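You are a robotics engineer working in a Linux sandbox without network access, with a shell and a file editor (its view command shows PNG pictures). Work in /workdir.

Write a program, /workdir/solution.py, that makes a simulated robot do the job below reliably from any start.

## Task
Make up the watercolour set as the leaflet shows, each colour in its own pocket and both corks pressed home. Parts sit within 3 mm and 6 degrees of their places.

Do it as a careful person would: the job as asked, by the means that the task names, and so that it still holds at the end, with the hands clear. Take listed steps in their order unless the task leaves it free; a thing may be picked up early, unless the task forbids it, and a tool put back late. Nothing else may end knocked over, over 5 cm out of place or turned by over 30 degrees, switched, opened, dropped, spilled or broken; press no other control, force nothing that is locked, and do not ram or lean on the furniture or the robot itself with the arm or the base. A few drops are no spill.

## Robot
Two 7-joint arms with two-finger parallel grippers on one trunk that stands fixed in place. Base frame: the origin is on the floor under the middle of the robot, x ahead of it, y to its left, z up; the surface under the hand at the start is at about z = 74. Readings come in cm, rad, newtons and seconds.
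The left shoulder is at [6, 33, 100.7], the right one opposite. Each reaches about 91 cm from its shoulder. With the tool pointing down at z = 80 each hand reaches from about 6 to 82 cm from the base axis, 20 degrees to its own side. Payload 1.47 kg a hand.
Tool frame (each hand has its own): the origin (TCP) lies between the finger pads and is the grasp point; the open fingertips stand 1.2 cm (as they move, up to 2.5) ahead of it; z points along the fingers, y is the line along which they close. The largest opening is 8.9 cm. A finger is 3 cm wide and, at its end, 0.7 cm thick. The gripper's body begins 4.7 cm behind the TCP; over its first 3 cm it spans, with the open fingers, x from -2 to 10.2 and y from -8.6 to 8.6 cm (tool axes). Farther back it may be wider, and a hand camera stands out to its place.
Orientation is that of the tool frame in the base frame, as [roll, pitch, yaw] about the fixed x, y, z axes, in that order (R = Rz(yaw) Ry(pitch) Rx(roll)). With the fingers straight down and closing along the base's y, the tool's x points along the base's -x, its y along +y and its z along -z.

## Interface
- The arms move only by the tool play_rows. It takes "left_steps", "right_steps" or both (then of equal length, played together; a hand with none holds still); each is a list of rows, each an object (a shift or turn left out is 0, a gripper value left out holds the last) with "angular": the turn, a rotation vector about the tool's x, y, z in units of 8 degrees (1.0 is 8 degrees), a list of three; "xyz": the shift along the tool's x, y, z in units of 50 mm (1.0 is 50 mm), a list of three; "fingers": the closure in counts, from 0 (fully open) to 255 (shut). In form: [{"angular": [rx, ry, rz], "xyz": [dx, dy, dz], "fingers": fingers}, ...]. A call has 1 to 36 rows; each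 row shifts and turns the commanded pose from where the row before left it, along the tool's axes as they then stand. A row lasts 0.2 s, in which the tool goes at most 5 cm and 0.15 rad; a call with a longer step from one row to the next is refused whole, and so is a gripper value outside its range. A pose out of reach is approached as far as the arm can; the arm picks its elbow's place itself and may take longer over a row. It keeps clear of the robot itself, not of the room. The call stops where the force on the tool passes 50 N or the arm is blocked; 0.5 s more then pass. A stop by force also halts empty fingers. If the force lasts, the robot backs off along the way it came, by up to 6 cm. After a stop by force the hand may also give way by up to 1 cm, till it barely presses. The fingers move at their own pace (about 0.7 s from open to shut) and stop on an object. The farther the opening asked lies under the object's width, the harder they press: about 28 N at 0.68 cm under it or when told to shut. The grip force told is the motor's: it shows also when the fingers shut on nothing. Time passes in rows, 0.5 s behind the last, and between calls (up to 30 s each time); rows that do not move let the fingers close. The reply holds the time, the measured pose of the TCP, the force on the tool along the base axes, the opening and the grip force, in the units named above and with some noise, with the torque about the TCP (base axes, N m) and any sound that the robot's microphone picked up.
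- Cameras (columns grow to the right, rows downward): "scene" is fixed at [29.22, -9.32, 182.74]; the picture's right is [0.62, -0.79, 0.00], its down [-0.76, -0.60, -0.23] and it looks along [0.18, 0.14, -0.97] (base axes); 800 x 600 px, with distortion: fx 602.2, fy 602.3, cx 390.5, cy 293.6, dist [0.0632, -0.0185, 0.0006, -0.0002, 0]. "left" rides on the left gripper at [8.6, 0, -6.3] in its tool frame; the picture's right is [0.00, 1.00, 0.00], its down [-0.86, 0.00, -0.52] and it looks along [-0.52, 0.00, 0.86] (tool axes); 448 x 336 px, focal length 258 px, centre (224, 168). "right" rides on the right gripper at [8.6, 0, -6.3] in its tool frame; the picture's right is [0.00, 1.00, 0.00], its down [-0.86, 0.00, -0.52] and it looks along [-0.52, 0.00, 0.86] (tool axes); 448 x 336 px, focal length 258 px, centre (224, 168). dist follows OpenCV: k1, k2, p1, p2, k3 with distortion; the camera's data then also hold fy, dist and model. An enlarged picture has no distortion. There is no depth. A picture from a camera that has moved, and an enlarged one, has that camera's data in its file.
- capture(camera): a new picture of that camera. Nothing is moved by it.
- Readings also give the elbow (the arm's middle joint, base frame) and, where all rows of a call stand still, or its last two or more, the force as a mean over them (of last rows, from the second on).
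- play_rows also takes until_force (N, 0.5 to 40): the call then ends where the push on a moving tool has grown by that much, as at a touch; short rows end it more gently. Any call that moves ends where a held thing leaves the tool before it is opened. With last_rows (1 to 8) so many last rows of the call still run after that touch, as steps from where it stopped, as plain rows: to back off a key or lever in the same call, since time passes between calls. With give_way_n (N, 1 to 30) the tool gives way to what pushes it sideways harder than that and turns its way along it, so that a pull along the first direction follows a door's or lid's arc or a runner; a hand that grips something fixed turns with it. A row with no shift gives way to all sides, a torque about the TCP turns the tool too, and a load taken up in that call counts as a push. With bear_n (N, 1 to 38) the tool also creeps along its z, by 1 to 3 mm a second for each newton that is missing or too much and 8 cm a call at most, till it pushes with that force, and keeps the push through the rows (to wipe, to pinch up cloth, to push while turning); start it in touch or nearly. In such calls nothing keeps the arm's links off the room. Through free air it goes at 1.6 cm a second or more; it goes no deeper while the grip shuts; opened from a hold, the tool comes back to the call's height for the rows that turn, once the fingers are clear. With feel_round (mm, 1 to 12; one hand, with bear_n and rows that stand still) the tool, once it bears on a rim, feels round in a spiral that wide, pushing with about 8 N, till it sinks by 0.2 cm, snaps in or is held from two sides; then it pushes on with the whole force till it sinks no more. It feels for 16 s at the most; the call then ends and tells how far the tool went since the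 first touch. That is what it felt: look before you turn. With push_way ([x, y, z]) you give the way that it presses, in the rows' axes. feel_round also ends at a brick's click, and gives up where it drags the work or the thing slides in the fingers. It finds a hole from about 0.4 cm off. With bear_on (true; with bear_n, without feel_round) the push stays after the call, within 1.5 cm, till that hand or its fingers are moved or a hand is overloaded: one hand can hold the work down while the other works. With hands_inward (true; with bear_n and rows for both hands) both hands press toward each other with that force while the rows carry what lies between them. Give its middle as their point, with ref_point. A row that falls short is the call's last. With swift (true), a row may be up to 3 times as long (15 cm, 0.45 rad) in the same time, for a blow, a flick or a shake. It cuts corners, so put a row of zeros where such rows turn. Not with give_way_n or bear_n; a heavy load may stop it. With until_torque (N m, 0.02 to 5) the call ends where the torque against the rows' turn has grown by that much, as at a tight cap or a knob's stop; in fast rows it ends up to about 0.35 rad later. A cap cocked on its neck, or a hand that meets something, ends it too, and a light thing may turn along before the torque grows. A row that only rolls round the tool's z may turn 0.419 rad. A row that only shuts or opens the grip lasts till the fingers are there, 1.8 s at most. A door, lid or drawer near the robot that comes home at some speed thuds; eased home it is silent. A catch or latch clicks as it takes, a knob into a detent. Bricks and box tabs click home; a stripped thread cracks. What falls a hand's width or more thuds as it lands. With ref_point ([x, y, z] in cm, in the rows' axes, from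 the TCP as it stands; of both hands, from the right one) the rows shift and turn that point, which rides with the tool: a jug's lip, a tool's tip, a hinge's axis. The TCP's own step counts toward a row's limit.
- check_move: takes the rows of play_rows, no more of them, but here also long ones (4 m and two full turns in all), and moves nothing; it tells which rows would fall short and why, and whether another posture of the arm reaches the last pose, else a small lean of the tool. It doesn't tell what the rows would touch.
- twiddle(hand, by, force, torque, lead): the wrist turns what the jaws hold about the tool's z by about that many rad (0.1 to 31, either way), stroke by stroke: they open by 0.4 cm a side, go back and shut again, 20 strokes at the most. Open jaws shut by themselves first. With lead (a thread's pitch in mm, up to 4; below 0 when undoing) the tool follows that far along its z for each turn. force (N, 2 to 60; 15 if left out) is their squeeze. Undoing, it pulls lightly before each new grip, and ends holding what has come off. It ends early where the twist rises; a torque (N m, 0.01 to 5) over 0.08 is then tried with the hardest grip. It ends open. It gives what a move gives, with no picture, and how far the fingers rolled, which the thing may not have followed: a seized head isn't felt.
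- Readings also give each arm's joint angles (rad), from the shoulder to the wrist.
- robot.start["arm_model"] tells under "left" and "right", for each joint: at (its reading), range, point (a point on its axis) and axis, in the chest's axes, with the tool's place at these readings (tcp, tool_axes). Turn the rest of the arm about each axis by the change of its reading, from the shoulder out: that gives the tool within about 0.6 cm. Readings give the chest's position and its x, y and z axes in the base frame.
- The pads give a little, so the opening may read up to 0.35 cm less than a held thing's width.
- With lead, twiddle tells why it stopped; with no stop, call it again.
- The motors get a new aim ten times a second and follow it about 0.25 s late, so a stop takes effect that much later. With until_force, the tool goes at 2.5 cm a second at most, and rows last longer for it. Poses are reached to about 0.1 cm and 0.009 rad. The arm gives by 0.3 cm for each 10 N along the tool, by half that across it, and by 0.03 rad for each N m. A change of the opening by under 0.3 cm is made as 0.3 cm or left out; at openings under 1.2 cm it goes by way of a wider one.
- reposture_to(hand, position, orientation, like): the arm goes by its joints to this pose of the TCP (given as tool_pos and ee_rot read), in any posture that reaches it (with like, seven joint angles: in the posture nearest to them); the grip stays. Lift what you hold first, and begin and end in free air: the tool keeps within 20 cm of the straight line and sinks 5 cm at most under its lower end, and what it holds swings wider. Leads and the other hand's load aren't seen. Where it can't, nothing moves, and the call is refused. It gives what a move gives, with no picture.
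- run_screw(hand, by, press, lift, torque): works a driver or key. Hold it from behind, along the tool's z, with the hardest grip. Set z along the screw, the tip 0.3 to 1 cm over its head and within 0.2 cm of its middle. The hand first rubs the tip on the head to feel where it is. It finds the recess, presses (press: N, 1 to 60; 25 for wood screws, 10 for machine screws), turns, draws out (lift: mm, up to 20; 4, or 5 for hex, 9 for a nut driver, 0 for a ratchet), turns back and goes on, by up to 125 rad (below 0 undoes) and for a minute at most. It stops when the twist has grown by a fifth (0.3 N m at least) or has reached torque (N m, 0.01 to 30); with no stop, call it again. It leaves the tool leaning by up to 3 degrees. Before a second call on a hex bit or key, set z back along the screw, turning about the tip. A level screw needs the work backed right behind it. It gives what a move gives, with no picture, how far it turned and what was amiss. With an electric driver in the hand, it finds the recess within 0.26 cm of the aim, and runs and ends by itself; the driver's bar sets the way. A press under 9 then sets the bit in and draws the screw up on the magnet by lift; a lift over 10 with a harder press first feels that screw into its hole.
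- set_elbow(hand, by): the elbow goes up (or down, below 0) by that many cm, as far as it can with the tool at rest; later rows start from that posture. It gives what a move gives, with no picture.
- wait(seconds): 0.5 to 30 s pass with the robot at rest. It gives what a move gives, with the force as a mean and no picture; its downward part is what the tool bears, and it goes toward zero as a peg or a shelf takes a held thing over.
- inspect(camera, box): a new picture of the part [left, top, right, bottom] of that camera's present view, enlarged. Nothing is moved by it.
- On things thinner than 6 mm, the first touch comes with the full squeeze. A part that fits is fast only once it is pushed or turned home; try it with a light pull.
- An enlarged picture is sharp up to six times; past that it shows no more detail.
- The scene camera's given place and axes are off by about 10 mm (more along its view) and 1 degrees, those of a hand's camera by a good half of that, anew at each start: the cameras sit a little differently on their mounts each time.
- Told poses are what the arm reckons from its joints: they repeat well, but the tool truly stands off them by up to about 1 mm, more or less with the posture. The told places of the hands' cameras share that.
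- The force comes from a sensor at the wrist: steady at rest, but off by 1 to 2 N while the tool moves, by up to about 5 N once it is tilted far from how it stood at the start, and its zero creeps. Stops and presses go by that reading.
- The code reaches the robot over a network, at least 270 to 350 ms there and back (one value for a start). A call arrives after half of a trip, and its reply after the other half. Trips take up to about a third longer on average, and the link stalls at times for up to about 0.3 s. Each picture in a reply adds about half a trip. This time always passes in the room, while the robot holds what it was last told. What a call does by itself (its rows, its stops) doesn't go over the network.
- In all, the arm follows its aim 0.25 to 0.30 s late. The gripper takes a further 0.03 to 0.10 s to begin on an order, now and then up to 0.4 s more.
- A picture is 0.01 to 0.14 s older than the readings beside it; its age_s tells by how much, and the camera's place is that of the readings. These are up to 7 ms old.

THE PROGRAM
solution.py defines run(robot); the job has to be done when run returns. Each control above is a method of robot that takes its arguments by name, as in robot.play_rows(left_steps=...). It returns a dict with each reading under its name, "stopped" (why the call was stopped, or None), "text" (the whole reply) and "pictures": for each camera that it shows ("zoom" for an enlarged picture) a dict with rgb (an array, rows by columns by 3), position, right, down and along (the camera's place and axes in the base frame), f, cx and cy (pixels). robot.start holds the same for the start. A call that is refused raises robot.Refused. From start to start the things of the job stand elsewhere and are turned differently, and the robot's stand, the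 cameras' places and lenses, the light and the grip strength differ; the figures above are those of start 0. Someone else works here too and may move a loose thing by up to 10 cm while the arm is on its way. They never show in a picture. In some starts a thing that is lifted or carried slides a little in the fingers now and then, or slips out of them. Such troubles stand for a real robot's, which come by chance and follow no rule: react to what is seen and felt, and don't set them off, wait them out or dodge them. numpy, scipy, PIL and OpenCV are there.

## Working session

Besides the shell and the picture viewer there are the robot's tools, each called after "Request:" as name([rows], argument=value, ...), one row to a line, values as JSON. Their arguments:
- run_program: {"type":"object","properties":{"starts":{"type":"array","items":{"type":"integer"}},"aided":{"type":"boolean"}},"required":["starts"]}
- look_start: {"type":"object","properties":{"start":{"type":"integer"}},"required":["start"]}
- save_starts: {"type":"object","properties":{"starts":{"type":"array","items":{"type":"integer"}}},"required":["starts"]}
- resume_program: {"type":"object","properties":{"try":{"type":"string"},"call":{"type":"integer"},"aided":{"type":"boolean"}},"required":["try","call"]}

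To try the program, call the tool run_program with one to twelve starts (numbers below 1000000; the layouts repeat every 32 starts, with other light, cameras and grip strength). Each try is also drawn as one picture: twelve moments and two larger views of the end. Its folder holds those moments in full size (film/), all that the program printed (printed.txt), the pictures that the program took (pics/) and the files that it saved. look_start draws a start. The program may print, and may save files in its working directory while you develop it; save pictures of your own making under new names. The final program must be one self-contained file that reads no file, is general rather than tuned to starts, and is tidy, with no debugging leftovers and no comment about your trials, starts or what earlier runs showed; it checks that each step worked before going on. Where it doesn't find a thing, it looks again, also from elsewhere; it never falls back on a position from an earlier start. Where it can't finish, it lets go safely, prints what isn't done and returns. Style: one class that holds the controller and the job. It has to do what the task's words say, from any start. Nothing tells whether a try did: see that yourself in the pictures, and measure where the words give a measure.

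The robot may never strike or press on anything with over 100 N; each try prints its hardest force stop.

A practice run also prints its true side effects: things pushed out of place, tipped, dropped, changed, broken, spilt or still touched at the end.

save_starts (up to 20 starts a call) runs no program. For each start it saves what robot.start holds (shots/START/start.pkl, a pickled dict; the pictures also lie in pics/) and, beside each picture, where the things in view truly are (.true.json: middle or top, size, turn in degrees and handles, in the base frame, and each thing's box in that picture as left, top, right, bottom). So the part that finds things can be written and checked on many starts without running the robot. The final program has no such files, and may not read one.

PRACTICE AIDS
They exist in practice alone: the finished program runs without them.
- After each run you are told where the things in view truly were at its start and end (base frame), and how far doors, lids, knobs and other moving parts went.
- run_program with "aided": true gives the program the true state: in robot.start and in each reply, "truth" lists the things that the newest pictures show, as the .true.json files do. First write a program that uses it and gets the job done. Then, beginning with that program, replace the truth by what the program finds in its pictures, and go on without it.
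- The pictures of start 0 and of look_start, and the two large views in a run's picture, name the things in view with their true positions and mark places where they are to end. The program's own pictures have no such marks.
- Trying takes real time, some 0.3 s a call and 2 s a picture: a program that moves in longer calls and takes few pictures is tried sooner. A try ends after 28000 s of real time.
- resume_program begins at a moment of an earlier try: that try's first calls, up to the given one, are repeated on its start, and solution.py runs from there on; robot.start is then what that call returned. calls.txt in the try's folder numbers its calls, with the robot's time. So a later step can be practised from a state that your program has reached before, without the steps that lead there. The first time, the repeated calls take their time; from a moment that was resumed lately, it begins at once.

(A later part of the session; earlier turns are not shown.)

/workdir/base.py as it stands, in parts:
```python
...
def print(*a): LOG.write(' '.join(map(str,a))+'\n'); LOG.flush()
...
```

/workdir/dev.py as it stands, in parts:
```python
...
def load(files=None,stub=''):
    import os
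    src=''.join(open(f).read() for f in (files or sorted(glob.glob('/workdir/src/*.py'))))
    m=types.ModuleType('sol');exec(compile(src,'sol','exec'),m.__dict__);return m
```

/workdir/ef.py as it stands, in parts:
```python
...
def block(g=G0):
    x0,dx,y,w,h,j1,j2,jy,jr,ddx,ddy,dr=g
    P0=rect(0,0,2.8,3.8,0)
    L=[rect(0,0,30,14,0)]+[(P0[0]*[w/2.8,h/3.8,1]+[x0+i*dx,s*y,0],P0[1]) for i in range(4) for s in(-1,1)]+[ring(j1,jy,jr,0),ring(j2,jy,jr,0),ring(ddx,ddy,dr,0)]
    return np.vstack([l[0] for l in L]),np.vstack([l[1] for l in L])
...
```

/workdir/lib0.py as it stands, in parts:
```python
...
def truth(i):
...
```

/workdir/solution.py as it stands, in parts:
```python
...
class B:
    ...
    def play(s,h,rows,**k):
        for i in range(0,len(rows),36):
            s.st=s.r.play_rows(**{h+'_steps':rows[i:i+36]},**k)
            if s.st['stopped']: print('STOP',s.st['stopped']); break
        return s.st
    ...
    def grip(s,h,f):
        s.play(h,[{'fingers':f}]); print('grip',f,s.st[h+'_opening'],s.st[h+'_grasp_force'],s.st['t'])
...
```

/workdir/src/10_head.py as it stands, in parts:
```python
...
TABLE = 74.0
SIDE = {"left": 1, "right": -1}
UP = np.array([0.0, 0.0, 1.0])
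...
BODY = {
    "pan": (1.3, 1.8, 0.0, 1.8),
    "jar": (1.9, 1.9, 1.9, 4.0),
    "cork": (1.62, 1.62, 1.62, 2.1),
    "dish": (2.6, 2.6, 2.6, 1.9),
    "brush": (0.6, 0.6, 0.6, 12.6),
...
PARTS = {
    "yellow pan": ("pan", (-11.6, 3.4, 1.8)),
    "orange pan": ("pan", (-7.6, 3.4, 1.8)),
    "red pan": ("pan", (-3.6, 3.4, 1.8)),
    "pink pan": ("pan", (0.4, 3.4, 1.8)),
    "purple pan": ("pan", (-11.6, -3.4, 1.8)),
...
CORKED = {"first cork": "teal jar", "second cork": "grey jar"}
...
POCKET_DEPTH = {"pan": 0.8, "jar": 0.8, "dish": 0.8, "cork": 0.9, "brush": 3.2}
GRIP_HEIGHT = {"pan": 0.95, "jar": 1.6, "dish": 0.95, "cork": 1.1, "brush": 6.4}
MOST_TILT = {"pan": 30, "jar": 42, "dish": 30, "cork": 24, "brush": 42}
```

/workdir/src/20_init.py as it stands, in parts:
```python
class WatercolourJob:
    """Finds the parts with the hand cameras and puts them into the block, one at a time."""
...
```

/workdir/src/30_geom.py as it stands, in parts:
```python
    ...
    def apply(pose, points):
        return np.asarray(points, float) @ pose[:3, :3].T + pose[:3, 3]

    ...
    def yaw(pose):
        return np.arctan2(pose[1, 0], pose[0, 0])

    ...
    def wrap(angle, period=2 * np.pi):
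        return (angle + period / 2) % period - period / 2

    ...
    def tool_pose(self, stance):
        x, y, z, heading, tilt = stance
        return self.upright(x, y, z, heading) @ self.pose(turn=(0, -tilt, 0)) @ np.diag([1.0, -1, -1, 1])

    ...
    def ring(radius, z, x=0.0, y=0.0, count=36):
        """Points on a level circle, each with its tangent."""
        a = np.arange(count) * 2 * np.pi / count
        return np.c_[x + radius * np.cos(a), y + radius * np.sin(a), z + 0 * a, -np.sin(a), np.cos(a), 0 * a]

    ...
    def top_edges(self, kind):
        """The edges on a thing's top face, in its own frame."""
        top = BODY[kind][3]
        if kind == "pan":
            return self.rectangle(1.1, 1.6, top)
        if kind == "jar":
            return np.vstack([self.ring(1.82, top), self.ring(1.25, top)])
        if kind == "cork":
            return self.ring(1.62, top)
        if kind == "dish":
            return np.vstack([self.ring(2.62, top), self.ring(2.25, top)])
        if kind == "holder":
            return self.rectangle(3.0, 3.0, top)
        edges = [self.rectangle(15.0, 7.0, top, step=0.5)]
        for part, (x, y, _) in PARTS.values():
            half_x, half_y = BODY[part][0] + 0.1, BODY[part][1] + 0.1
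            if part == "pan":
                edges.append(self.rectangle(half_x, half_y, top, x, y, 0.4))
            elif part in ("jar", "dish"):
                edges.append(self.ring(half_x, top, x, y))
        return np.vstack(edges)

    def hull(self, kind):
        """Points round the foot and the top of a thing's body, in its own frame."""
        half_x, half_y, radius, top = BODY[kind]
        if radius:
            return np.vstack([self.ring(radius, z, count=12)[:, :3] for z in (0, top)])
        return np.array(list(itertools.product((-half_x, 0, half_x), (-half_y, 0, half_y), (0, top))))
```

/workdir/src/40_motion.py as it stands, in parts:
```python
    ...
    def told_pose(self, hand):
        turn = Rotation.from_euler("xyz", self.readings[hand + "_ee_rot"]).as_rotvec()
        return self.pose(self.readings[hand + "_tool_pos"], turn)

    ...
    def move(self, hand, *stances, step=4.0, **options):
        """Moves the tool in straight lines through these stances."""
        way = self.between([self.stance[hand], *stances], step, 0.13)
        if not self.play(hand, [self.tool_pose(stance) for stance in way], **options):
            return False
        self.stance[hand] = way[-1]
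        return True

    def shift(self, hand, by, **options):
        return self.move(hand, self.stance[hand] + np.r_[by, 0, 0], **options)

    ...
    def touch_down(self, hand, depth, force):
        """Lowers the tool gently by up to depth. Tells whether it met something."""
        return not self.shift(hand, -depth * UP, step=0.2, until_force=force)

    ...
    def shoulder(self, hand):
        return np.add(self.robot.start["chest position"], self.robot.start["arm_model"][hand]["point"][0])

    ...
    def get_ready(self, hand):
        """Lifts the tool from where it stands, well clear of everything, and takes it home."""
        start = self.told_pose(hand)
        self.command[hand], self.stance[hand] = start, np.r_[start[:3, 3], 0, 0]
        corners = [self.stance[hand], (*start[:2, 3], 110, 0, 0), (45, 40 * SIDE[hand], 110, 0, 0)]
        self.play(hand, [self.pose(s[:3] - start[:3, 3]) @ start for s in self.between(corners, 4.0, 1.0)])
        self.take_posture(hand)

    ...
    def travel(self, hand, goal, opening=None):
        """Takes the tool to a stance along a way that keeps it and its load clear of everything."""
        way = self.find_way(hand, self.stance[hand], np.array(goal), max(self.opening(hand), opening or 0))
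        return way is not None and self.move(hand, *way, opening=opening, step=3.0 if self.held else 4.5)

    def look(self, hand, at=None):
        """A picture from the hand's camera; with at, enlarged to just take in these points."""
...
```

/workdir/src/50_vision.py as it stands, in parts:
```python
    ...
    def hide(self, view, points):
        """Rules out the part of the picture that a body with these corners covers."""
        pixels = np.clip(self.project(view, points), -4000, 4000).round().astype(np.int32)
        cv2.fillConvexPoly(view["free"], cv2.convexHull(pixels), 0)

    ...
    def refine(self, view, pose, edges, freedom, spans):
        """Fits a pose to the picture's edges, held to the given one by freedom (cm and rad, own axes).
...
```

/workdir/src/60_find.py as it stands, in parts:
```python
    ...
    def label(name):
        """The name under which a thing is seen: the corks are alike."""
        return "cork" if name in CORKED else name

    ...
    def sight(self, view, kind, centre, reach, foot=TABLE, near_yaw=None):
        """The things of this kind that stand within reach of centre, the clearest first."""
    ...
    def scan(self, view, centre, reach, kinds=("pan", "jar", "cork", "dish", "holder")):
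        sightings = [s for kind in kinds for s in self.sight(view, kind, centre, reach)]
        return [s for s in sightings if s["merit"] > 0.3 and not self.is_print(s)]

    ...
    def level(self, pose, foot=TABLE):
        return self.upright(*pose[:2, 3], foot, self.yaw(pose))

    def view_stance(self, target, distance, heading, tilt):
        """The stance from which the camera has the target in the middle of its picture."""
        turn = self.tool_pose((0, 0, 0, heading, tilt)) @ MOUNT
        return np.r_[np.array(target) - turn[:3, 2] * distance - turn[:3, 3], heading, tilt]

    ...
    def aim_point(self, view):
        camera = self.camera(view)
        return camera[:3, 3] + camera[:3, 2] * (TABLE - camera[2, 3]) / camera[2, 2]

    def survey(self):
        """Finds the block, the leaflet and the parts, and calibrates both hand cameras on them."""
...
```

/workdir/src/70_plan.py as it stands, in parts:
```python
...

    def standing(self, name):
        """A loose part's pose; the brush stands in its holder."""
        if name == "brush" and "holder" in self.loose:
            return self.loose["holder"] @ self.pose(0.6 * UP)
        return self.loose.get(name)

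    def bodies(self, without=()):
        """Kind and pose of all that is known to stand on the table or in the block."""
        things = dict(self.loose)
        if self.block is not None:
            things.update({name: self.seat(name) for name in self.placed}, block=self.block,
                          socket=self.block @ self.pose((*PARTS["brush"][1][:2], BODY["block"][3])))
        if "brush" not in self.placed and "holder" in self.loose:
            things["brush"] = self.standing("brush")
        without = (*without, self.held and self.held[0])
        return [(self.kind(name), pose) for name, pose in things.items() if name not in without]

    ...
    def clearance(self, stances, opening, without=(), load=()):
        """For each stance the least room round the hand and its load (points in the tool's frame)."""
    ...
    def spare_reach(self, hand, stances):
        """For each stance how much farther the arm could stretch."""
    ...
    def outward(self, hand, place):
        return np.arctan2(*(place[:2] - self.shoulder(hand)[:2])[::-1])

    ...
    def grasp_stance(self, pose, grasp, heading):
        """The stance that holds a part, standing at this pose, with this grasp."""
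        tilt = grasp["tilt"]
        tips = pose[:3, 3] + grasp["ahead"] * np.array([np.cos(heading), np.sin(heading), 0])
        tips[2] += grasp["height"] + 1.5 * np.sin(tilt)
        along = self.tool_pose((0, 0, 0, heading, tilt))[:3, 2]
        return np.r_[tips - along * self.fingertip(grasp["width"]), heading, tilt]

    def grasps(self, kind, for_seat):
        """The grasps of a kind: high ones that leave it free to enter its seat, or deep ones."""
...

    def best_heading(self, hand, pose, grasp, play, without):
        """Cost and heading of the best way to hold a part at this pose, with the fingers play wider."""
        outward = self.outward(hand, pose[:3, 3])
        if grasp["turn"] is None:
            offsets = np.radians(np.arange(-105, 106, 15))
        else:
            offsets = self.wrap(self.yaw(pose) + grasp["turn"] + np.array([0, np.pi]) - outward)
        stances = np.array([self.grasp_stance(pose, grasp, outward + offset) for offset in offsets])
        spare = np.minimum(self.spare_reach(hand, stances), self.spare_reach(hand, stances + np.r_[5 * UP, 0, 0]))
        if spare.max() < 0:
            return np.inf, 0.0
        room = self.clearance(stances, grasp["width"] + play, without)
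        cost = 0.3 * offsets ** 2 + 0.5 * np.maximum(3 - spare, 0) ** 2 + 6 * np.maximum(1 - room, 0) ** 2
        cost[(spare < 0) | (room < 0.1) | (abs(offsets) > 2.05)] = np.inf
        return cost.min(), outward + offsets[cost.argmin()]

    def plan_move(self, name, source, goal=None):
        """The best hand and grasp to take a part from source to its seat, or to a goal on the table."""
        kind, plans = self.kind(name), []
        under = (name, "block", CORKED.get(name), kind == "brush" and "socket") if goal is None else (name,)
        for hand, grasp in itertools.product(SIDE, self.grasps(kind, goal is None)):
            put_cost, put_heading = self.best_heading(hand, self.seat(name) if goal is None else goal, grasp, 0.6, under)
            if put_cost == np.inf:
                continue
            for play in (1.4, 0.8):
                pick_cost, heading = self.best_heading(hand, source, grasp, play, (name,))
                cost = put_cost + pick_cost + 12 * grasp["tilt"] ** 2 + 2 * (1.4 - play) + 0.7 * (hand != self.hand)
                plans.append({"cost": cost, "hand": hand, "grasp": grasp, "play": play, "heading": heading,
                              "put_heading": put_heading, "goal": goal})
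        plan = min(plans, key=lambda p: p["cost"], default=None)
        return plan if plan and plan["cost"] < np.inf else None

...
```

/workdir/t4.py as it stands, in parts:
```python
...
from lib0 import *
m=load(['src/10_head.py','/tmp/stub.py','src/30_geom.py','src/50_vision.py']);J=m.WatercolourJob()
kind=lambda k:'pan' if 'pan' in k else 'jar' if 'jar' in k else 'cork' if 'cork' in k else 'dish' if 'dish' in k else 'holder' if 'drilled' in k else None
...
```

View /workdir/start0/pics/000_scene.png

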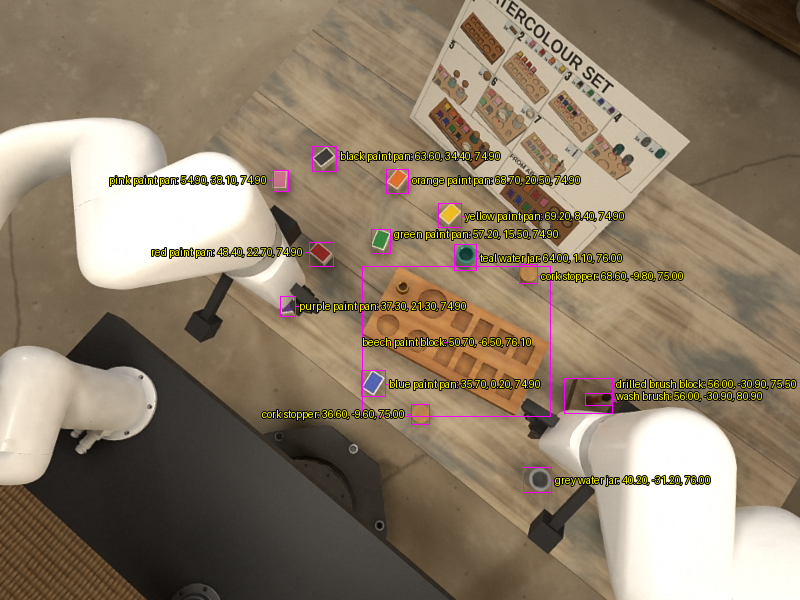

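```bash
cd /workdir; cat solution.py | head -80; ls runs/007_start1 runs/008_start0; cat shots/0/pics/000_scene.true.json | head -c 2500
```

```text
import numpy as np, cv2, pickle
LOG=open('out.txt','w')
def print(*a): LOG.write(' '.join(map(str,a))+'\n'); LOG.flush()
from scipy.spatial.transform import Rotation as Rot
def tool(yaw,tilt=0):
    """tool x points toward heading yaw; tilt>0 swings the fingers toward that heading"""
    return Rot.from_euler('z',yaw).as_matrix()@Rot.from_euler('y',-tilt).as_matrix()@np.diag([1.,-1,-1])
class B:
    def __init__(s,robot):
        s.r=robot; s.st=robot.start; s.log=[]; s.cmd={h:s.pose(h) for h in('left','right')}
    def pose(s,h):
        return np.array(s.st[h+'_tool_pos']),Rot.from_euler('xyz',s.st[h+'_ee_rot']).as_matrix()
    def rows(s,h,poses,step=4.5,f=None):
        p,R=s.cmd[h]; rows=[]
        for q,Q in poses:
            q=np.array(q,float)
            w=Rot.from_matrix(R.T@Q).as_rotvec()
            n=max(1,int(np.ceil(max(np.linalg.norm(q-p)/step,np.linalg.norm(w)/0.14))))
            d=(q-p)/n
            for i in range(n):
                r={'xyz':list(R.T@d/5),'angular':list(np.degrees(w/n)/8)}
                if f is not None: r['fingers']=f
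                rows.append(r); R=R@Rot.from_rotvec(w/n).as_matrix()
            p=q
        s.cmd[h]=(p,R)
        return rows
    def play(s,h,rows,**k):
        for i in range(0,len(rows),36):
            s.st=s.r.play_rows(**{h+'_steps':rows[i:i+36]},**k)
            if s.st['stopped']: print('STOP',s.st['stopped']); break
        return s.st
    def go(s,h,*poses,step=4.5,f=None,**k):
        s.play(h,s.rows(h,poses,step,f),**k)
        p,R=s.pose(h)
        print(h,'t',s.st['t'],'err',np.round(p-poses[-1][0],2),np.round(Rot.from_matrix(R@poses[-1][1].T).as_rotvec(),4),'q',s.st[h+'_joint angles'],'F',s.st[h+'_contact_force'],'o',s.st[h+'_opening'])
    def grip(s,h,f):
        s.play(h,[{'fingers':f}]); print('grip',f,s.st[h+'_opening'],s.st[h+'_grasp_force'],s.st['t'])
    def shot(s,h,box=None,tag=''):
        r=s.r.capture(camera=h) if box is None else s.r.inspect(camera=h,box=box)
        pic=list(r['pictures'].values())[0]
        s.log.append(dict(tag=tag,pic=pic,hand=h,cmd=s.cmd.get(h),pose=s.pose(h) if h!='scene' else None,st={k:v for k,v in s.st.items() if k not in('pictures',)},truth=r.get('truth')))
        return pic
    def save(s): pickle.dump(s.log,open('log.pkl','wb'))
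    def fk(s,h,q):
        m=s.r.start['arm_model'][h]; R=np.eye(3); t=np.zeros(3); pts=[];axs=[]
        for a,p,q0,qi in zip(m['axis'],m['point'],m['at'],q):
            a=np.array(a);a=a/np.linalg.norm(a);p=np.array(p)
            pts.append(R@p+t);axs.append(R@a)
            Q=Rot.from_rotvec(a*(qi-q0)).as_matrix(); t=t+R@(p-Q@p); R=R@Q
        c=np.array(s.r.start['chest position'])
        return R@m['tcp']+t+c,R@np.array(m['tool_axes']).T,np.array(pts)+c,np.array(axs)
    def ik(s,h,p,R,sw=0.6):
        from scipy.optimize import least_squares
        m=s.r.start['arm_model'][h]; side=1 if h=='left' else -1
        az=np.arctan2(p[1]-m['point'][0][1],p[0]-6)*m['axis'][0][2]
        def f(q):
            a,A,P,_=s.fk(h,q); w=P[4]-P[0]; w/=np.linalg.norm(w); lat=np.cross([0,0,side],w);lat/=np.linalg.norm(lat);up=np.cross(w,lat)*side;e=P[3]-P[0]
            return np.r_[a-p,20*Rot.from_matrix(A@R.T).as_rotvec(),10*(np.arctan2(e@lat,e@up)-sw)]
        best=least_squares(f,[az-1,0.7,1.4,1.7,-0.6,1.3,0.5])
        return best.x,best.cost
    def repost(s,h,p,R):
        q,c=s.ik(h,np.array(p,float),R)
        s.st=s.r.reposture_to(hand=h,position=list(p),orientation=list(Rot.from_matrix(R).as_euler('xyz')),like=list(q))
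        s.cmd[h]=(np.array(p,float),R)
        print('repost',q.round(2),c,s.st[h+'_joint angles'],s.st['t'],s.st['stopped'],s.pose(h)[0])
    def aim(s,h,c,R,d,**k):
        al=R@[-0.5165,0,0.8563]; cam=np.array(c)-al*d; s.go(h,(cam-R@[8.6,0,-6.3],R),**k)
def run(robot):
    b=B(robot); D=np.radians; h='right'
    for h,s in (('left',1),('right',-1)):
        p,R=b.pose(h); b.go(h,([p[0],p[1],110],R),([48,s*42,110],R))
        b.repost(h,[52,s*40,108],tool(0))
    rng=np.random.default_rng(0)
    c=np.array([50.7,-6.5,76.6]);R=tool(D(10))
    b.aim(h,c,R,26)
    for i in range(20):
        b.aim(h,c+rng.uniform(-1,1,3)*(0.3 if i<8 else 2),R if i<14 else tool(D(10+rng.uniform(-10,10))),18); b.shot(h,tag='t')
        if i%5==0: b.st=robot.wait(seconds=1); b.shot(h,tag='w')
    b.save()
    b.go('right',([45,-10,105],tool(D(60),D(45))))
runs/007_start1:
calls.txt
film
film.png
log.pkl
pics
printed.txt
solution.py

runs/008_start0:
calls.txt
film
film.png
log.pkl
out.txt
pics
printed.txt
solution.py
{"time_s": 0.0, "things": [{"name": "beech paint block", "centre": [50.7, -6.5, 76.1], "size": [30.0, 14.0, 4.2], "yaw": 100.0, "tilt": 0, "foot_top_z": [74.0, 78.2], "box": [362, 266, 550, 416]}, {"name": "yellow paint pan", "centre": [69.2, 8.4, 74.9], "size": [2.6, 3.6, 1.8], "yaw": -95.0, "tilt": 0, "foot_top_z": [74.0, 75.8], "box": [438, 203, 461, 227]}, {"name": "orange paint pan", "centre": [68.7, 20.5, 74.9], "size": [2.6, 3.6, 1.8], "yaw": -88.0, "tilt": 0, "foot_top_z": [74.0, 75.8], "box": [386, 169, 408, 193]}, {"name": "red paint pan", "centre": [48.4, 22.7, 74.9], "size": [2.6, 3.6, 1.8], "yaw": -2.0, "tilt": 0, "foot_top_z": [74.0, 75.8], "box": [309, 242, 333, 266]}, {"name": "pink paint pan", "centre": [54.9, 38.1, 74.9], "size": [2.6, 3.6, 1.8], "yaw": 128.0,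 "tilt": 0, "foot_top_z": [74.0, 75.8], "box": [273, 170, 288, 191]}, {"name": "purple paint pan", "centre": [37.3, 21.3, 74.9], "size": [2.6, 3.6, 1.8], "yaw": 136.0, "tilt": 0, "foot_top_z": [74.0, 75.8], "box": [280, 296, 295, 316]}, {"name": "blue paint pan", "centre": [35.7, 0.2, 74.9], "size": [2.6, 3.6, 1.8], "yaw": 96.0, "tilt": 0, "foot_top_z": [74.0, 75.8], "box": [361, 370, 385, 396]}, {"name": "green paint pan", "centre": [57.2, 15.5, 74.9], "size": [2.6, 3.6, 1.8], "yaw": 107.0, "tilt": 0, "foot_top_z": [74.0, 75.8], "box": [371, 229, 390, 253]}, {"name": "black paint pan", "centre": [63.6, 34.4, 74.9], "size": [2.6, 3.6, 1.8], "yaw": -101.0, "tilt": 0, "foot_top_z": [74.0, 75.8], "box": [312, 146, 336, 171]}, {"name": "teal water jar", "centre": [64.0, 1.1, 76.0], "size": [3.8, 3.8, 4.0], "yaw": 179.0, "tilt": 0, "foot_top_z": [74.0, 78.0], "box": [454, 244, 476, 270]}, {"name": "grey water jar", "centre": [40.2, -31.2, 76.0], "size": [3.8, 3.8, 4.0], "yaw": -14.0, "tilt": 0, "foot_top_z": [74.0, 78.0], "box": [523, 467, 551, 492]}, {"name": "mixing dish", "centre": [42.2, -46.0, 74.9], "size": [5.2, 5.2, 1.9], "yaw": 98.0, "tilt": 0, "foot_top_z": [74.0, 75.9]}, {"name": "wash brush", "centre": [56.0, -30.9, 80.9], "size": [1.3, 1.3, 12.6], "yaw": -73.0, "tilt": 0, "foot_top_z": [74.6, 87.2], "box": [585, 393, 612, 405]}, {"name": "cork stopper", "centre": [68.6, -9.8, 75.0], "size": [3.2, 3.2, 2.1], "yaw": 78.0, "tilt": 0, "foot_top_z": [74.0, 76.1], "box": [519, 264, 537, 283]}, {"name": "cork stopper", "centre": [36.6, -9.6, 75.0], "size": [3.2, 3.2, 2.1], "yaw": 64.0, "tilt": 0, "foot_top_z": [74.0, 76.1], "box": [411, 404, 429, 424]}, {"name": "drilled brush block
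```

```bash
cd /workdir; df -h . | tail -1; ls runs/008_start0/pics | head -5; cat runs/008_start0/pics/$(ls runs/008_start0/pics | grep json | tail -1); head -20 runs/008_start0/calls.txt
python3 - <<'E'
import pickle,numpy as np
np.set_printoptions(suppress=True,precision=3,linewidth=200)
L=pickle.load(open('runs/008_start0/log.pkl','rb'))
M=np.array([[0, -0.85628, -0.51651, 8.6], [1, 0, 0, 0], [0, -0.51651, 0.85628, -6.3], [0, 0, 0, 1]])
for e in L:
    p=e['pic'];T=np.eye(4);T[:3,:3]=np.c_[p['right'],p['down'],p['along']];T[:3,3]=p['position']
    t=T@np.linalg.inv(M);print(e['tag'],t[:3,3]-e['cmd'][0],e['pose'][0]-e['cmd'][0])
L=pickle.load(open('runs/005_start0/log.pkl','rb'));print([(e['tag'],e['pic']['rgb'].shape,round(e['pic']['f'])) for e in L])
E
```

```text
/dev/vda        252G  1.6G   80G   2% /
000_left.json
000_left.png
000_right.json
000_right.png
000_scene.json
{"position": [44.97, -10.74, 112.37], "right": [1.0, -0.0007, -0.0017], "down": [-0.0019, -0.3582, -0.9337], "along": [0.0001, 0.9337, -0.3582], "f": 482.0, "cx": 231.5, "cy": 313.6, "age_s": 0.022}1 2.4 s play_rows
2 7.4 s reposture_to
3 9.3 s play_rows
4 14.0 s reposture_to
5 16.7 s play_rows
6 18.0 s play_rows
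7 18.4 s capture
8 20.3 s wait
9 20.7 s capture
10 22.1 s play_rows
11 22.5 s capture
12 23.7 s play_rows
13 24.1 s capture
14 25.4 s play_rows
15 25.7 s capture
16 26.9 s play_rows
17 27.3 s capture
18 28.6 s play_rows
19 29.0 s capture
20 31.0 s wait
t [-0.022  0.019 -0.032] [ 0.001 -0.023 -0.008]
w [-0.004  0.024 -0.022] [-0.009  0.007 -0.058]
t [0.018 0.007 0.005] [-0.016  0.051 -0.011]
t [-0.006  0.031  0.005] [ 0.01   0.021 -0.03 ]
t [0.026 0.038 0.042] [ 0.013  0.029 -0.005]
t [0.017 0.033 0.032] [-0.011  0.039 -0.011]
t [0.043 0.015 0.019] [ 0.028  0.001 -0.008]
w [0.042 0.015 0.009] [ 0.018  0.011 -0.008]
t [0.025 0.052 0.001] [-0.016  0.045 -0.05 ]
t [ 0.046 -0.01   0.022] [ 0.009 -0.003 -0.032]
t [-0.042  0.051 -0.007] [-0.048  0.064 -0.032]
t [0.049 0.002 0.009] [ 0.04   0.027 -0.045]
t [-0.02   0.01   0.017] [-0.01  -0.027 -0.044]
w [-0.01   0.01   0.019] [-0.01   0.003 -0.024]
t [-0.     0.038  0.017] [-0.052 -0.012 -0.044]
t [-0.029  0.045  0.051] [ 0.01  -0.069  0.   ]
t [-0.047  0.02   0.05 ] [-0.008 -0.037 -0.011]
t [-0.     0.033  0.015] [-0.071  0.005 -0.05 ]
t [-0.019  0.011  0.014] [-0.056 -0.002 -0.029]
w [-0.012  0.012  0.005] [-0.036 -0.002 -0.019]
t [-0.025  0.023 -0.003] [-0.025  0.018 -0.019]
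t [ 0.001  0.048 -0.   ] [-0.045  0.068 -0.065]
t [-0.016 -0.026  0.055] [-0.038 -0.026 -0.012]
t [0.01  0.01  0.003] [-0.001  0.017 -0.068]
hand [-0.038 -0.007  0.02 ] [-0.01  0.   -0.03]
hand [-0.037 -0.028  0.009] [-0.01  0.   -0.03]
[('hand', (336, 448, 3), 258), ('hand', (336, 448, 3), 258), ('top', (336, 448, 3), 643), ('top', (336, 448, 3), 643), ('obl', (336, 448, 3), 723), ('cork', (336, 448, 3), 1522), ('jar', (336, 448, 3), 1522), ('dish', (336, 448, 3), 1522), ('brush', (336, 448, 3), 723)]
```

```bash
cd /workdir; cat > src/80_job.py <<'E'

    # ------------------------------------------------------------------ keeping track

    def observe(self, view, centre, reach):
        """Corrects what is known of the loose things by a picture. Gives the names that it shows."""
        seen = set()
        for sighting in sorted(self.scan(view, centre, reach), key=lambda s: -s["merit"]):
            pose = self.level(sighting["pose"])
            gaps = {name: self.gap(pose, known) for name, known in self.loose.items()}
            fitting = [name for name in (*PARTS, "holder") if self.label(name) == sighting["label"]
                       and name not in (*seen, *self.placed, self.held and self.held[0])]
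            name = min(fitting, key=lambda n: gaps.get(n, 11.0), default=None)
            taken = any(gap < 2.5 for other, gap in gaps.items() if other != name)
            if name and (gaps.get(name, 9) < 1.5 or (not taken and sighting["merit"] > 0.45 and gaps.get(name, 0) < 12)):
                self.loose[name] = pose
                seen.add(name)
        return seen

    def hand_for(self, place):
        """The hand that is best placed to look at a spot."""
        return min(SIDE, key=lambda h: np.linalg.norm(place[:2] - self.shoulder(h)[:2]) + 10 * (h != self.hand))

    def look_at(self, place, distance, turn=0.0):
        """A picture of a spot on the table, turned by so much from the arm's own direction."""
        hand = self.hand_for(place)
        self.use(hand)
        for tilt in np.radians((18, 30, 42, 54, 66)):
            stance = self.view_stance((*place[:2], TABLE), distance, self.outward(hand, place) + turn, tilt)
            if self.spare_reach(hand, [stance])[0] > 1 and self.clearance([stance], 8.9)[0] > 3:
                return self.look(hand) if self.travel(hand, stance, opening=8.9) else None
        return None

    def search(self, name):
        """Looks for a thing round where it was last seen, and then all over the table."""
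        last = self.loose.pop(name, None)
        views = [] if last is None else [(last[:3, 3], 32, turn) for turn in (0.0, 0.9, -0.9)]
        views += [(np.array([x, y, TABLE]), 34, 0.0) for y in (45, 15, -15, -45) for x in (45, 70)]
        for place, distance, turn in views:
            view = self.look_at(place, distance, turn)
            if view and name in self.observe(view, self.aim_point(view), 26):
                return True
        return False

    def masked(self, view, without=()):
        """The picture without what the load and the things that stand about cover."""
        view = dict(view, free=view["free"].copy())
        for kind, pose in self.bodies((*without, "block", "socket")):
            self.hide(view, self.apply(pose, self.hull(kind)))
        if self.held:
            self.hide(view, self.apply(view["tool"] @ self.held[1], self.hull(self.kind(self.held[0]))))
        return view

    def locate_block(self, view):
        """Fits the block to a close picture. Tells whether it is still where it was."""
        freedom = (0.3, 0.3, 0.1, 0.004, 0.004, 0.02)
        pose, share, _ = self.refine(self.masked(view), self.block, self.top_edges("block"), freedom, (6, 4, 3, 2))
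        if share > 0.45:
            self.block = pose
        return share > 0.45

    def search_block(self):
        for turn in (0.0, 0.7, -0.7):
            view = self.look_at(self.block[:3, 3], 36, turn)
            found = self.sight(view, "block", self.block[:2, 3], 14) if view else []
            if found:
                self.block = self.level(found[0]["pose"])
                return True
        return False

    def locate_seat(self, name, view):
        """Where a part's foot belongs, by the jar's or the socket's own rim if it goes into one."""
        seat = self.seat(name)
        if name in CORKED or name == "brush":
            kind, under = ("jar", self.seat(CORKED[name])) if name in CORKED else ("socket", self.socket())
            pose, share, _ = self.refine(self.masked(view, [CORKED.get(name)]), under, self.top_edges(kind),
                                         (0.1, 0.1, 0.001, 0.001, 0.001, 0.001), (3, 2, 2))
            if share > 0.5:
                seat[:2, 3] += (pose - under)[:2, 3]
        return seat[:3, 3]

    def locate_load(self, hand):
        """Measures how the load sits in the fingers."""
        name, inside = self.held
        kind = self.kind(name)
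        view = self.look(hand, at=self.apply(self.told_pose(hand) @ inside, self.hull(kind)))
        freedom = (0.3, 0.03, 0.3, 0.005, 0.03, 0.005)
        if abs(inside[1, 0]) > 0.7:
            freedom = (0.03, 0.3, 0.3, 0.03, 0.005, 0.005)
        if kind != "brush":
            pose, share, _ = self.refine(view, view["tool"] @ inside, self.top_edges(kind), freedom, (10, 6, 4, 3))
            if share > 0.4:
                self.held = name, np.linalg.inv(view["tool"]) @ pose

    # ------------------------------------------------------------------ the job

    def holding(self, hand):
        """Whether the load is still in the fingers; if not, it is taken to lie below them."""
        name, inside = self.held
        width = 2 * BODY[self.kind(name)][0 if abs(inside[1, 0]) > 0.7 else 1]
        if abs(self.opening(hand) - width + 0.15) < 0.4:
            return True
        self.held = None
        self.loose[name] = self.level(self.told_pose(hand) @ inside)
        return False

    def pick(self, name, plan):
        """Looks at a part from just above, takes it and lifts it. Tells whether it is in the hand."""
        hand, grasp, kind = plan["hand"], plan["grasp"], self.kind(name)
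        rise, opening = np.r_[RISE[kind] * UP, 0, 0], grasp["width"] + plan["play"]
        expected, sought = self.standing(name), "holder" if name == "brush" else name
        self.use(hand)
        if not self.travel(hand, self.grasp_stance(expected, grasp, plan["heading"]) + rise, opening):
            return False
        if sought not in self.observe(self.look(hand), expected[:2, 3], 9.0):
            self.search(sought)
            return False
        pose = self.standing(name)
        cost, heading = self.best_heading(hand, name, pose, grasp, plan["play"], (name,), plan["heading"])
        if cost == np.inf or self.gap(pose, expected) > 1.5:
            return False
        stance = self.grasp_stance(pose, grasp, heading)
        self.move(hand, stance + rise * 0.8)
        if self.move(hand, stance, step=0.5, until_force=5):
            self.grip(hand, grasp["width"] - 0.8)
            turn = self.wrap(heading - self.yaw(pose), np.pi / 2 if kind == "pan" else 4 * np.pi)
            inside = np.linalg.inv(self.tool_pose(stance)) @ pose @ self.pose(turn=turn * UP)
            inside[1, 3] = 0
            self.held = name, inside
            if self.holding(hand):
                self.loose.pop(name, None)
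                self.move(hand, stance + rise * 0.6, step=1.5)
                return self.holding(hand)
            self.grip(hand, opening)
        self.move(hand, stance + rise)
        return False

    def carry_stance(self, place, heading):
        """The stance at which the load stands upright with its foot at this place."""
        inside = self.held[1]
        tilt = np.arctan2(inside[0, 2], -inside[2, 2])
        return np.r_[place - self.apply(self.tool_pose((0, 0, 0, heading, tilt)), inside[:3, 3]), heading, tilt]

    def let_go(self, hand, play):
        """Opens the fingers by play and lifts them clear of what they held."""
        name, inside = self.held
        self.held = None
        self.grip(hand, self.opening(hand) + 0.15 + play)
        self.shift(hand, RISE[self.kind(name)] * UP, step=1.5)
        return self.level(self.command[hand] @ inside)

    def set_down(self, name, plan):
        """Stands the load on the table at the plan's goal."""
        hand, place = plan["hand"], plan["goal"][:3, 3]
        self.travel(hand, self.carry_stance(place + 2.5 * UP, plan["put_heading"]))
        if self.holding(hand):
            self.touch_down(hand, self.apply(self.command[hand], self.held[1][:3, 3])[2] - TABLE + 0.5, 4)
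            self.loose[name] = self.let_go(hand, 0.8)

    def insert(self, name, plan):
        """Carries the load over its seat, lines it up by the camera and lowers it in."""
        hand, kind, heading = plan["hand"], self.kind(name), plan["put_heading"]
        depth, seat = POCKET_DEPTH[kind], self.seat(name)[:3, 3]
        for attempt in range(4):
            self.travel(hand, self.carry_stance(seat + (depth + 2.5) * UP, heading))
            if not self.holding(hand):
                return False
            self.locate_load(hand)
            view = self.look(hand)
            if not self.locate_block(view):
                pass
            seat = self.locate_seat(name, view)
            if kind == "pan":
                heading += self.wrap(self.yaw(self.block) - self.yaw(view["tool"] @ self.held[1]), np.pi)
            stance = self.carry_stance(seat, heading)
            self.move(hand, stance + np.r_[(depth + 0.4) * UP, 0, 0], step=1.0)
            self.touch_down(hand, depth + 0.9, 4)
            short = self.told_pose(hand)[2, 3] - stance[2]
            self.note("insert", name, attempt, short)
            if kind == "cork":
                self.press(hand, 30)
                short = self.told_pose(hand)[2, 3] - stance[2]
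                self.note("pressed", name, short)
            if short < 0.35:
                self.let_go(hand, 0.6 if kind != "brush" else 2.0)
                self.placed.add(name)
                self.look(hand)
                return True
        self.let_go(hand, 0.6)
        self.placed.add(name)
        return False

    def press(self, hand, force):
        """Pushes straight down with this force."""
        down = self.command[hand][:3, :3].T @ -UP
        self.play(hand, [self.command[hand]] * 8, bear_n=force, push_way=down.tolist())

    def bring(self, name):
        """Takes one part to its seat, by as many moves and tries as that needs."""
        for _ in range(6):
            if self.standing(name) is None and not self.search("holder" if name == "brush" else name):
                return
            plan = self.plan(name)
            if plan is None:
                return
            if self.pick(name, plan):
                (self.insert if plan["goal"] is None else self.set_down)(name, plan)
            if name in self.placed:
                return

    def note(self, *a):
        pass

    def run(self):
        for hand in SIDE:
            self.get_ready(hand)
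        self.survey()
        for name in PARTS:
            self.bring(name)
        self.use(None)
E
cat > src/90_run.py <<'E'


def run(robot):
    WatercolourJob(robot).run()
E
python3 - <<'E'
import re
def sub(f,a,b):
    s=open(f).read(); assert a in s,(f,a); open(f,'w').write(s.replace(a,b))
sub('src/10_head.py','MOST_TILT =','RISE = {"pan": 5.0, "jar": 5.0, "dish": 5.0, "cork": 5.0, "brush": 8.0}\nMOST_TILT =')
sub('src/70_plan.py','''    def standing(self, name):''','''    def socket(self):
        return self.block @ self.pose((*PARTS["brush"][1][:2], BODY["block"][3]))

    def standing(self, name):''')
sub('src/70_plan.py','''block=self.block,
                          socket=self.block @ self.pose((*PARTS["brush"][1][:2], BODY["block"][3])))''','block=self.block, socket=self.socket())')
sub('src/70_plan.py','def best_heading(self, hand, pose, grasp, play, without):','def best_heading(self, hand, name, pose, grasp, play, without, near=None):')
sub('src/70_plan.py','''        stances = np.array([self.grasp_stance(pose, grasp, outward + offset) for offset in offsets])
        spare = np.minimum(self.spare_reach(hand, stances), self.spare_reach(hand, stances + np.r_[5 * UP, 0, 0]))''','''        if near is not None:
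            offsets = offsets[[abs(outward + offsets - near).argmin()]]
        stances = np.array([self.grasp_stance(pose, grasp, outward + offset) for offset in offsets])
        lifted = stances + np.r_[RISE[self.kind(name)] * UP, 0, 0]
        spare = np.minimum(self.spare_reach(hand, stances), self.spare_reach(hand, lifted))''')
sub('src/70_plan.py','self.best_heading(hand, self.seat(name) if goal is None else goal, grasp, 0.6, under)','self.best_heading(hand, name, target, grasp, 0.6, under)')
sub('src/70_plan.py','        for hand, grasp in itertools.product(SIDE, self.grasps(kind, goal is None)):','        target = self.seat(name) if goal is None else goal\n        for hand, grasp in itertools.product(SIDE, self.grasps(kind, goal is None)):')
sub('src/70_plan.py','self.best_heading(hand, source, grasp, play, (name,))','self.best_heading(hand, name, source, grasp, play, (name,))')
sub('src/30_geom.py','''        if kind == "holder":
''','''        if kind == "socket":
            return self.ring(1.0, top)
        if kind == "holder":
''')
E
cat > harness.py <<'E'


import pickle, time, traceback
np.set_printoptions(suppress=True, precision=2, linewidth=200)
_LOG = open('out.txt', 'w')
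_NM = {'yellow': 'yellow pan', 'orange': 'orange pan', 'red': 'red pan', 'pink': 'pink pan', 'purple': 'purple pan', 'blue': 'blue pan', 'green': 'green pan', 'black': 'black pan', 'teal': 'teal jar', 'grey': 'grey jar', 'mixing': 'dish', 'drilled': 'holder', 'wash': 'brush', 'cork': 'cork', 'beech': 'block', 'leaflet': 'leaflet'}
def _f(a):
    if isinstance(a, (float, np.floating)): return f'{a:.2f}'
    if isinstance(a, np.ndarray) and a.shape == (4, 4): return f'<{a[0,3]:.2f} {a[1,3]:.2f} {a[2,3]:.2f} y{np.degrees(np.arctan2(a[1,0],a[0,0])):.1f} t{np.degrees(np.arccos(min(1,abs(a[2,2])))):.1f}>'
    if isinstance(a, dict): return '{' + ' '.join(f'{k}:{_f(v)}' for k, v in a.items() if k not in ('view', 'traced')) + '}'
    if isinstance(a, (tuple, list)): return '(' + ' '.join(map(_f, a)) + ')'
    return str(a)
class Dev(WatercolourJob):
    def __init__(self, robot):
        self.log = []; self.truth = {}; self.n = 0; self.depth = 0; self.npic = 0
        super().__init__(robot); self.take(robot.start)
        self.log.append(dict(control='start', reply=robot.start))
    def take(self, reply):
        corks = []
        for t in reply.get('truth') or []:
            k = _NM.get(t['name'].split()[0], t['name'])
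            if k == 'cork': corks.append(t)
            else: self.truth[k] = t
        if corks: self.truth['corks'] = corks
    def tr(self, name):
        ts = self.truth.get('corks', []) if name in CORKED else [self.truth[name]] if name in self.truth else []
        return ' | '.join(f"T{t['centre']} y{t['yaw']} t{t['tilt']} z{t['foot_top_z']}" for t in ts)
    def note(self, *a):
        _LOG.write(f"[{self.n} {self.readings['t']:.0f}s] " + '  ' * self.depth + ' '.join(map(_f, a)) + '\n'); _LOG.flush()
    def state(self):
        return {k: pickle.loads(pickle.dumps(v)) for k, v in vars(self).items() if k not in ('robot', 'log', 'readings', 'truth')}
    def call(self, control, **a):
        st = self.state() if control in ('capture', 'inspect') else None
        self.n += 1
        try: r = super().call(control, **a)
        except Exception as e:
            self.n -= 1; self.note('REFUSED', control, e); raise
        self.take(r)
        rec = dict(r)
        if r.get('pictures'):
            rec['pictures'] = {k: dict(p, rgb=cv2.imencode('.png', p['rgb'])[1]) for k, p in r['pictures'].items()}
        self.log.append(dict(control=control, args=a, reply=rec, state=st, n=self.n))
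        if r.get('stopped') and 'until_force' not in a: self.note('STOP', control, r['stopped'])
        if 'bear_n' in a: self.note('BEAR', r['text'].split('\n')[0][:300])
        return r
    def save(self):
        pickle.dump(self.log, open('log.pkl', 'wb'))
def _wrap(name, show):
    base = getattr(WatercolourJob, name, None)
    if base is None: return
    def f(self, *a, **k):
        self.depth += 1
        try: r = base(self, *a, **k)
        finally: self.depth -= 1
        s = show(self, r, *a, **k)
        if s is not None: self.note(name, *s)
        return r
    setattr(Dev, name, f)
def _survey(s, r):
    s.note('cpu', time.process_time()); s.note('block', s.block, s.tr('block')); s.note('leaflet', s.leaflet, s.tr('leaflet'))
    for h in SIDE: s.note(h, s.mount_error[h][:3, 3], Rotation.from_matrix(s.mount_error[h][:3, :3]).as_rotvec() * 100, s.table_colour.get(h))
    for n in (*PARTS, 'holder'): s.note(n, s.loose.get(n), s.tr(n))
    return ()
_wrap('survey', _survey)
_wrap('plan', lambda s, r, n, *a: (n, r))
_wrap('pick', lambda s, r, n, p: (n, r, s.opening(p['hand']), s.held))
_wrap('travel', lambda s, r, h, g, *a, **k: None if r else ('FAILED', h, np.array(g), s.stance[h], s.readings[h + '_joint angles']))
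_wrap('observe', lambda s, r, *a: [(n, s.loose[n], s.tr(n)) for n in r])
_wrap('search', lambda s, r, n: (n, r))
_wrap('search_block', lambda s, r: (r, s.block))
_wrap('locate_block', lambda s, r, *a: (r, s.block, s.tr('block')))
_wrap('locate_load', lambda s, r, h: (r, s.held[1][:3, 3], s.held[1][:3, :3].round(3).tolist()[0], s.told_pose(h) @ s.held[1], s.tr(s.held[0])) if s.held else (r,))
_wrap('locate_seat', lambda s, r, n, *a: (r, s.apply(np.linalg.inv(s.block), r)) if r is not None else (r,))
_wrap('insert', lambda s, r, n, p: (n, r, s.tr(n)))
_wrap('holding', lambda s, r, h: None if r else ('LOST', s.opening(h)))
_wrap('get_ready', lambda s, r, h: (h, s.readings[h + '_joint angles']))
def run(robot):
    job = Dev(robot)
    try: job.run()
    except Exception: job.note(traceback.format_exc()); print(traceback.format_exc()[-600:])
    job.note('cpu', time.process_time()); job.save()
E
cat > build.sh <<'E'
#!/bin/bash
cd /workdir; cat src/*.py > final.py
if [ "$1" = final ]; then cp final.py solution.py; else cat final.py harness.py $1 > solution.py; fi
python3 -m py_compile solution.py
E
chmod +x build.sh; ./build.sh
```

```text
(no output)
```

Request:
run_program(starts=[0], aided=true)

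```text
start 0: the program ran to its end; ended at 587 s after 330 calls; force stops 0; side effects: none; picture: runs/009_start0/film.png
truly, at the start (base frame, cm): beech paint block middle [50.7, -6.5, 76.1], turned 100.0 degrees; yellow paint pan middle [69.2, 8.4, 74.9], turned -95.0 degrees; orange paint pan middle [68.7, 20.5, 74.9], turned -88.0 degrees; red paint pan middle [48.4, 22.7, 74.9], turned -2.0 degrees; pink paint pan middle [54.9, 38.1, 74.9], turned 128.0 degrees; purple paint pan middle [37.3, 21.3, 74.9], turned 136.0 degrees; blue paint pan middle [35.7, 0.2, 74.9], turned 96.0 degrees; green paint pan middle [57.2, 15.5, 74.9], turned 107.0 degrees; black paint pan middle [63.6, 34.4, 74.9], turned -101.0 degrees; teal water jar middle [64.0, 1.1, 76.0], turned 179.0 degrees; grey water jar middle [40.2, -31.2, 76.0], turned -14.0 degrees; mixing dish middle [42.2, -46.0, 74.9], turned 98.0 degrees; wash brush middle [56.0, -30.9, 80.9], turned -73.0 degrees; cork stopper middle [68.6, -9.8, 75.0], turned 78.0 degrees; cork stopper middle [36.6, -9.6, 75.0], turned 64.0 degrees; drilled brush block middle [56.0, -30.9, 75.5], turned -73.0 degrees
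truly, at the end (base frame, cm): beech paint block middle [50.7, -6.4, 76.1], turned 100.0 degrees; yellow paint pan middle [49.4, -18.4, 76.7], turned -80.0 degrees; orange paint pan middle [48.6, -14.5, 76.7], turned -80.0 degrees; red paint pan middle [47.9, -10.5, 76.7], turned -80.0 degrees; pink paint pan middle [47.2, -6.6, 76.7], turned 99.0 degrees; purple paint pan middle [56.0, -17.2, 76.7], turned 100.0 degrees; blue paint pan middle [55.3, -13.3, 76.7], turned 100.0 degrees; green paint pan middle [54.7, -9.3, 76.7], turned 100.0 degrees; black paint pan middle [53.9, -5.4, 76.7], turned 100.0 degrees; teal water jar middle [46.2, -1.5, 77.8], turned 151.0 degrees; grey water jar middle [45.1, 4.4, 77.8], turned 14.0 degrees; mixing dish middle [53.0, 0.4, 77.2], turned 168.0 degrees; wash brush middle [52.0, 6.5, 82.1], turned -36.0 degrees; cork stopper middle [46.1, -1.5, 80.1], turned 84.0 degrees; cork stopper middle [45.1, 4.4, 80.1], turned 115.0 degrees; drilled brush block middle [56.0, -30.9, 75.5], turned -73.0 degrees
```

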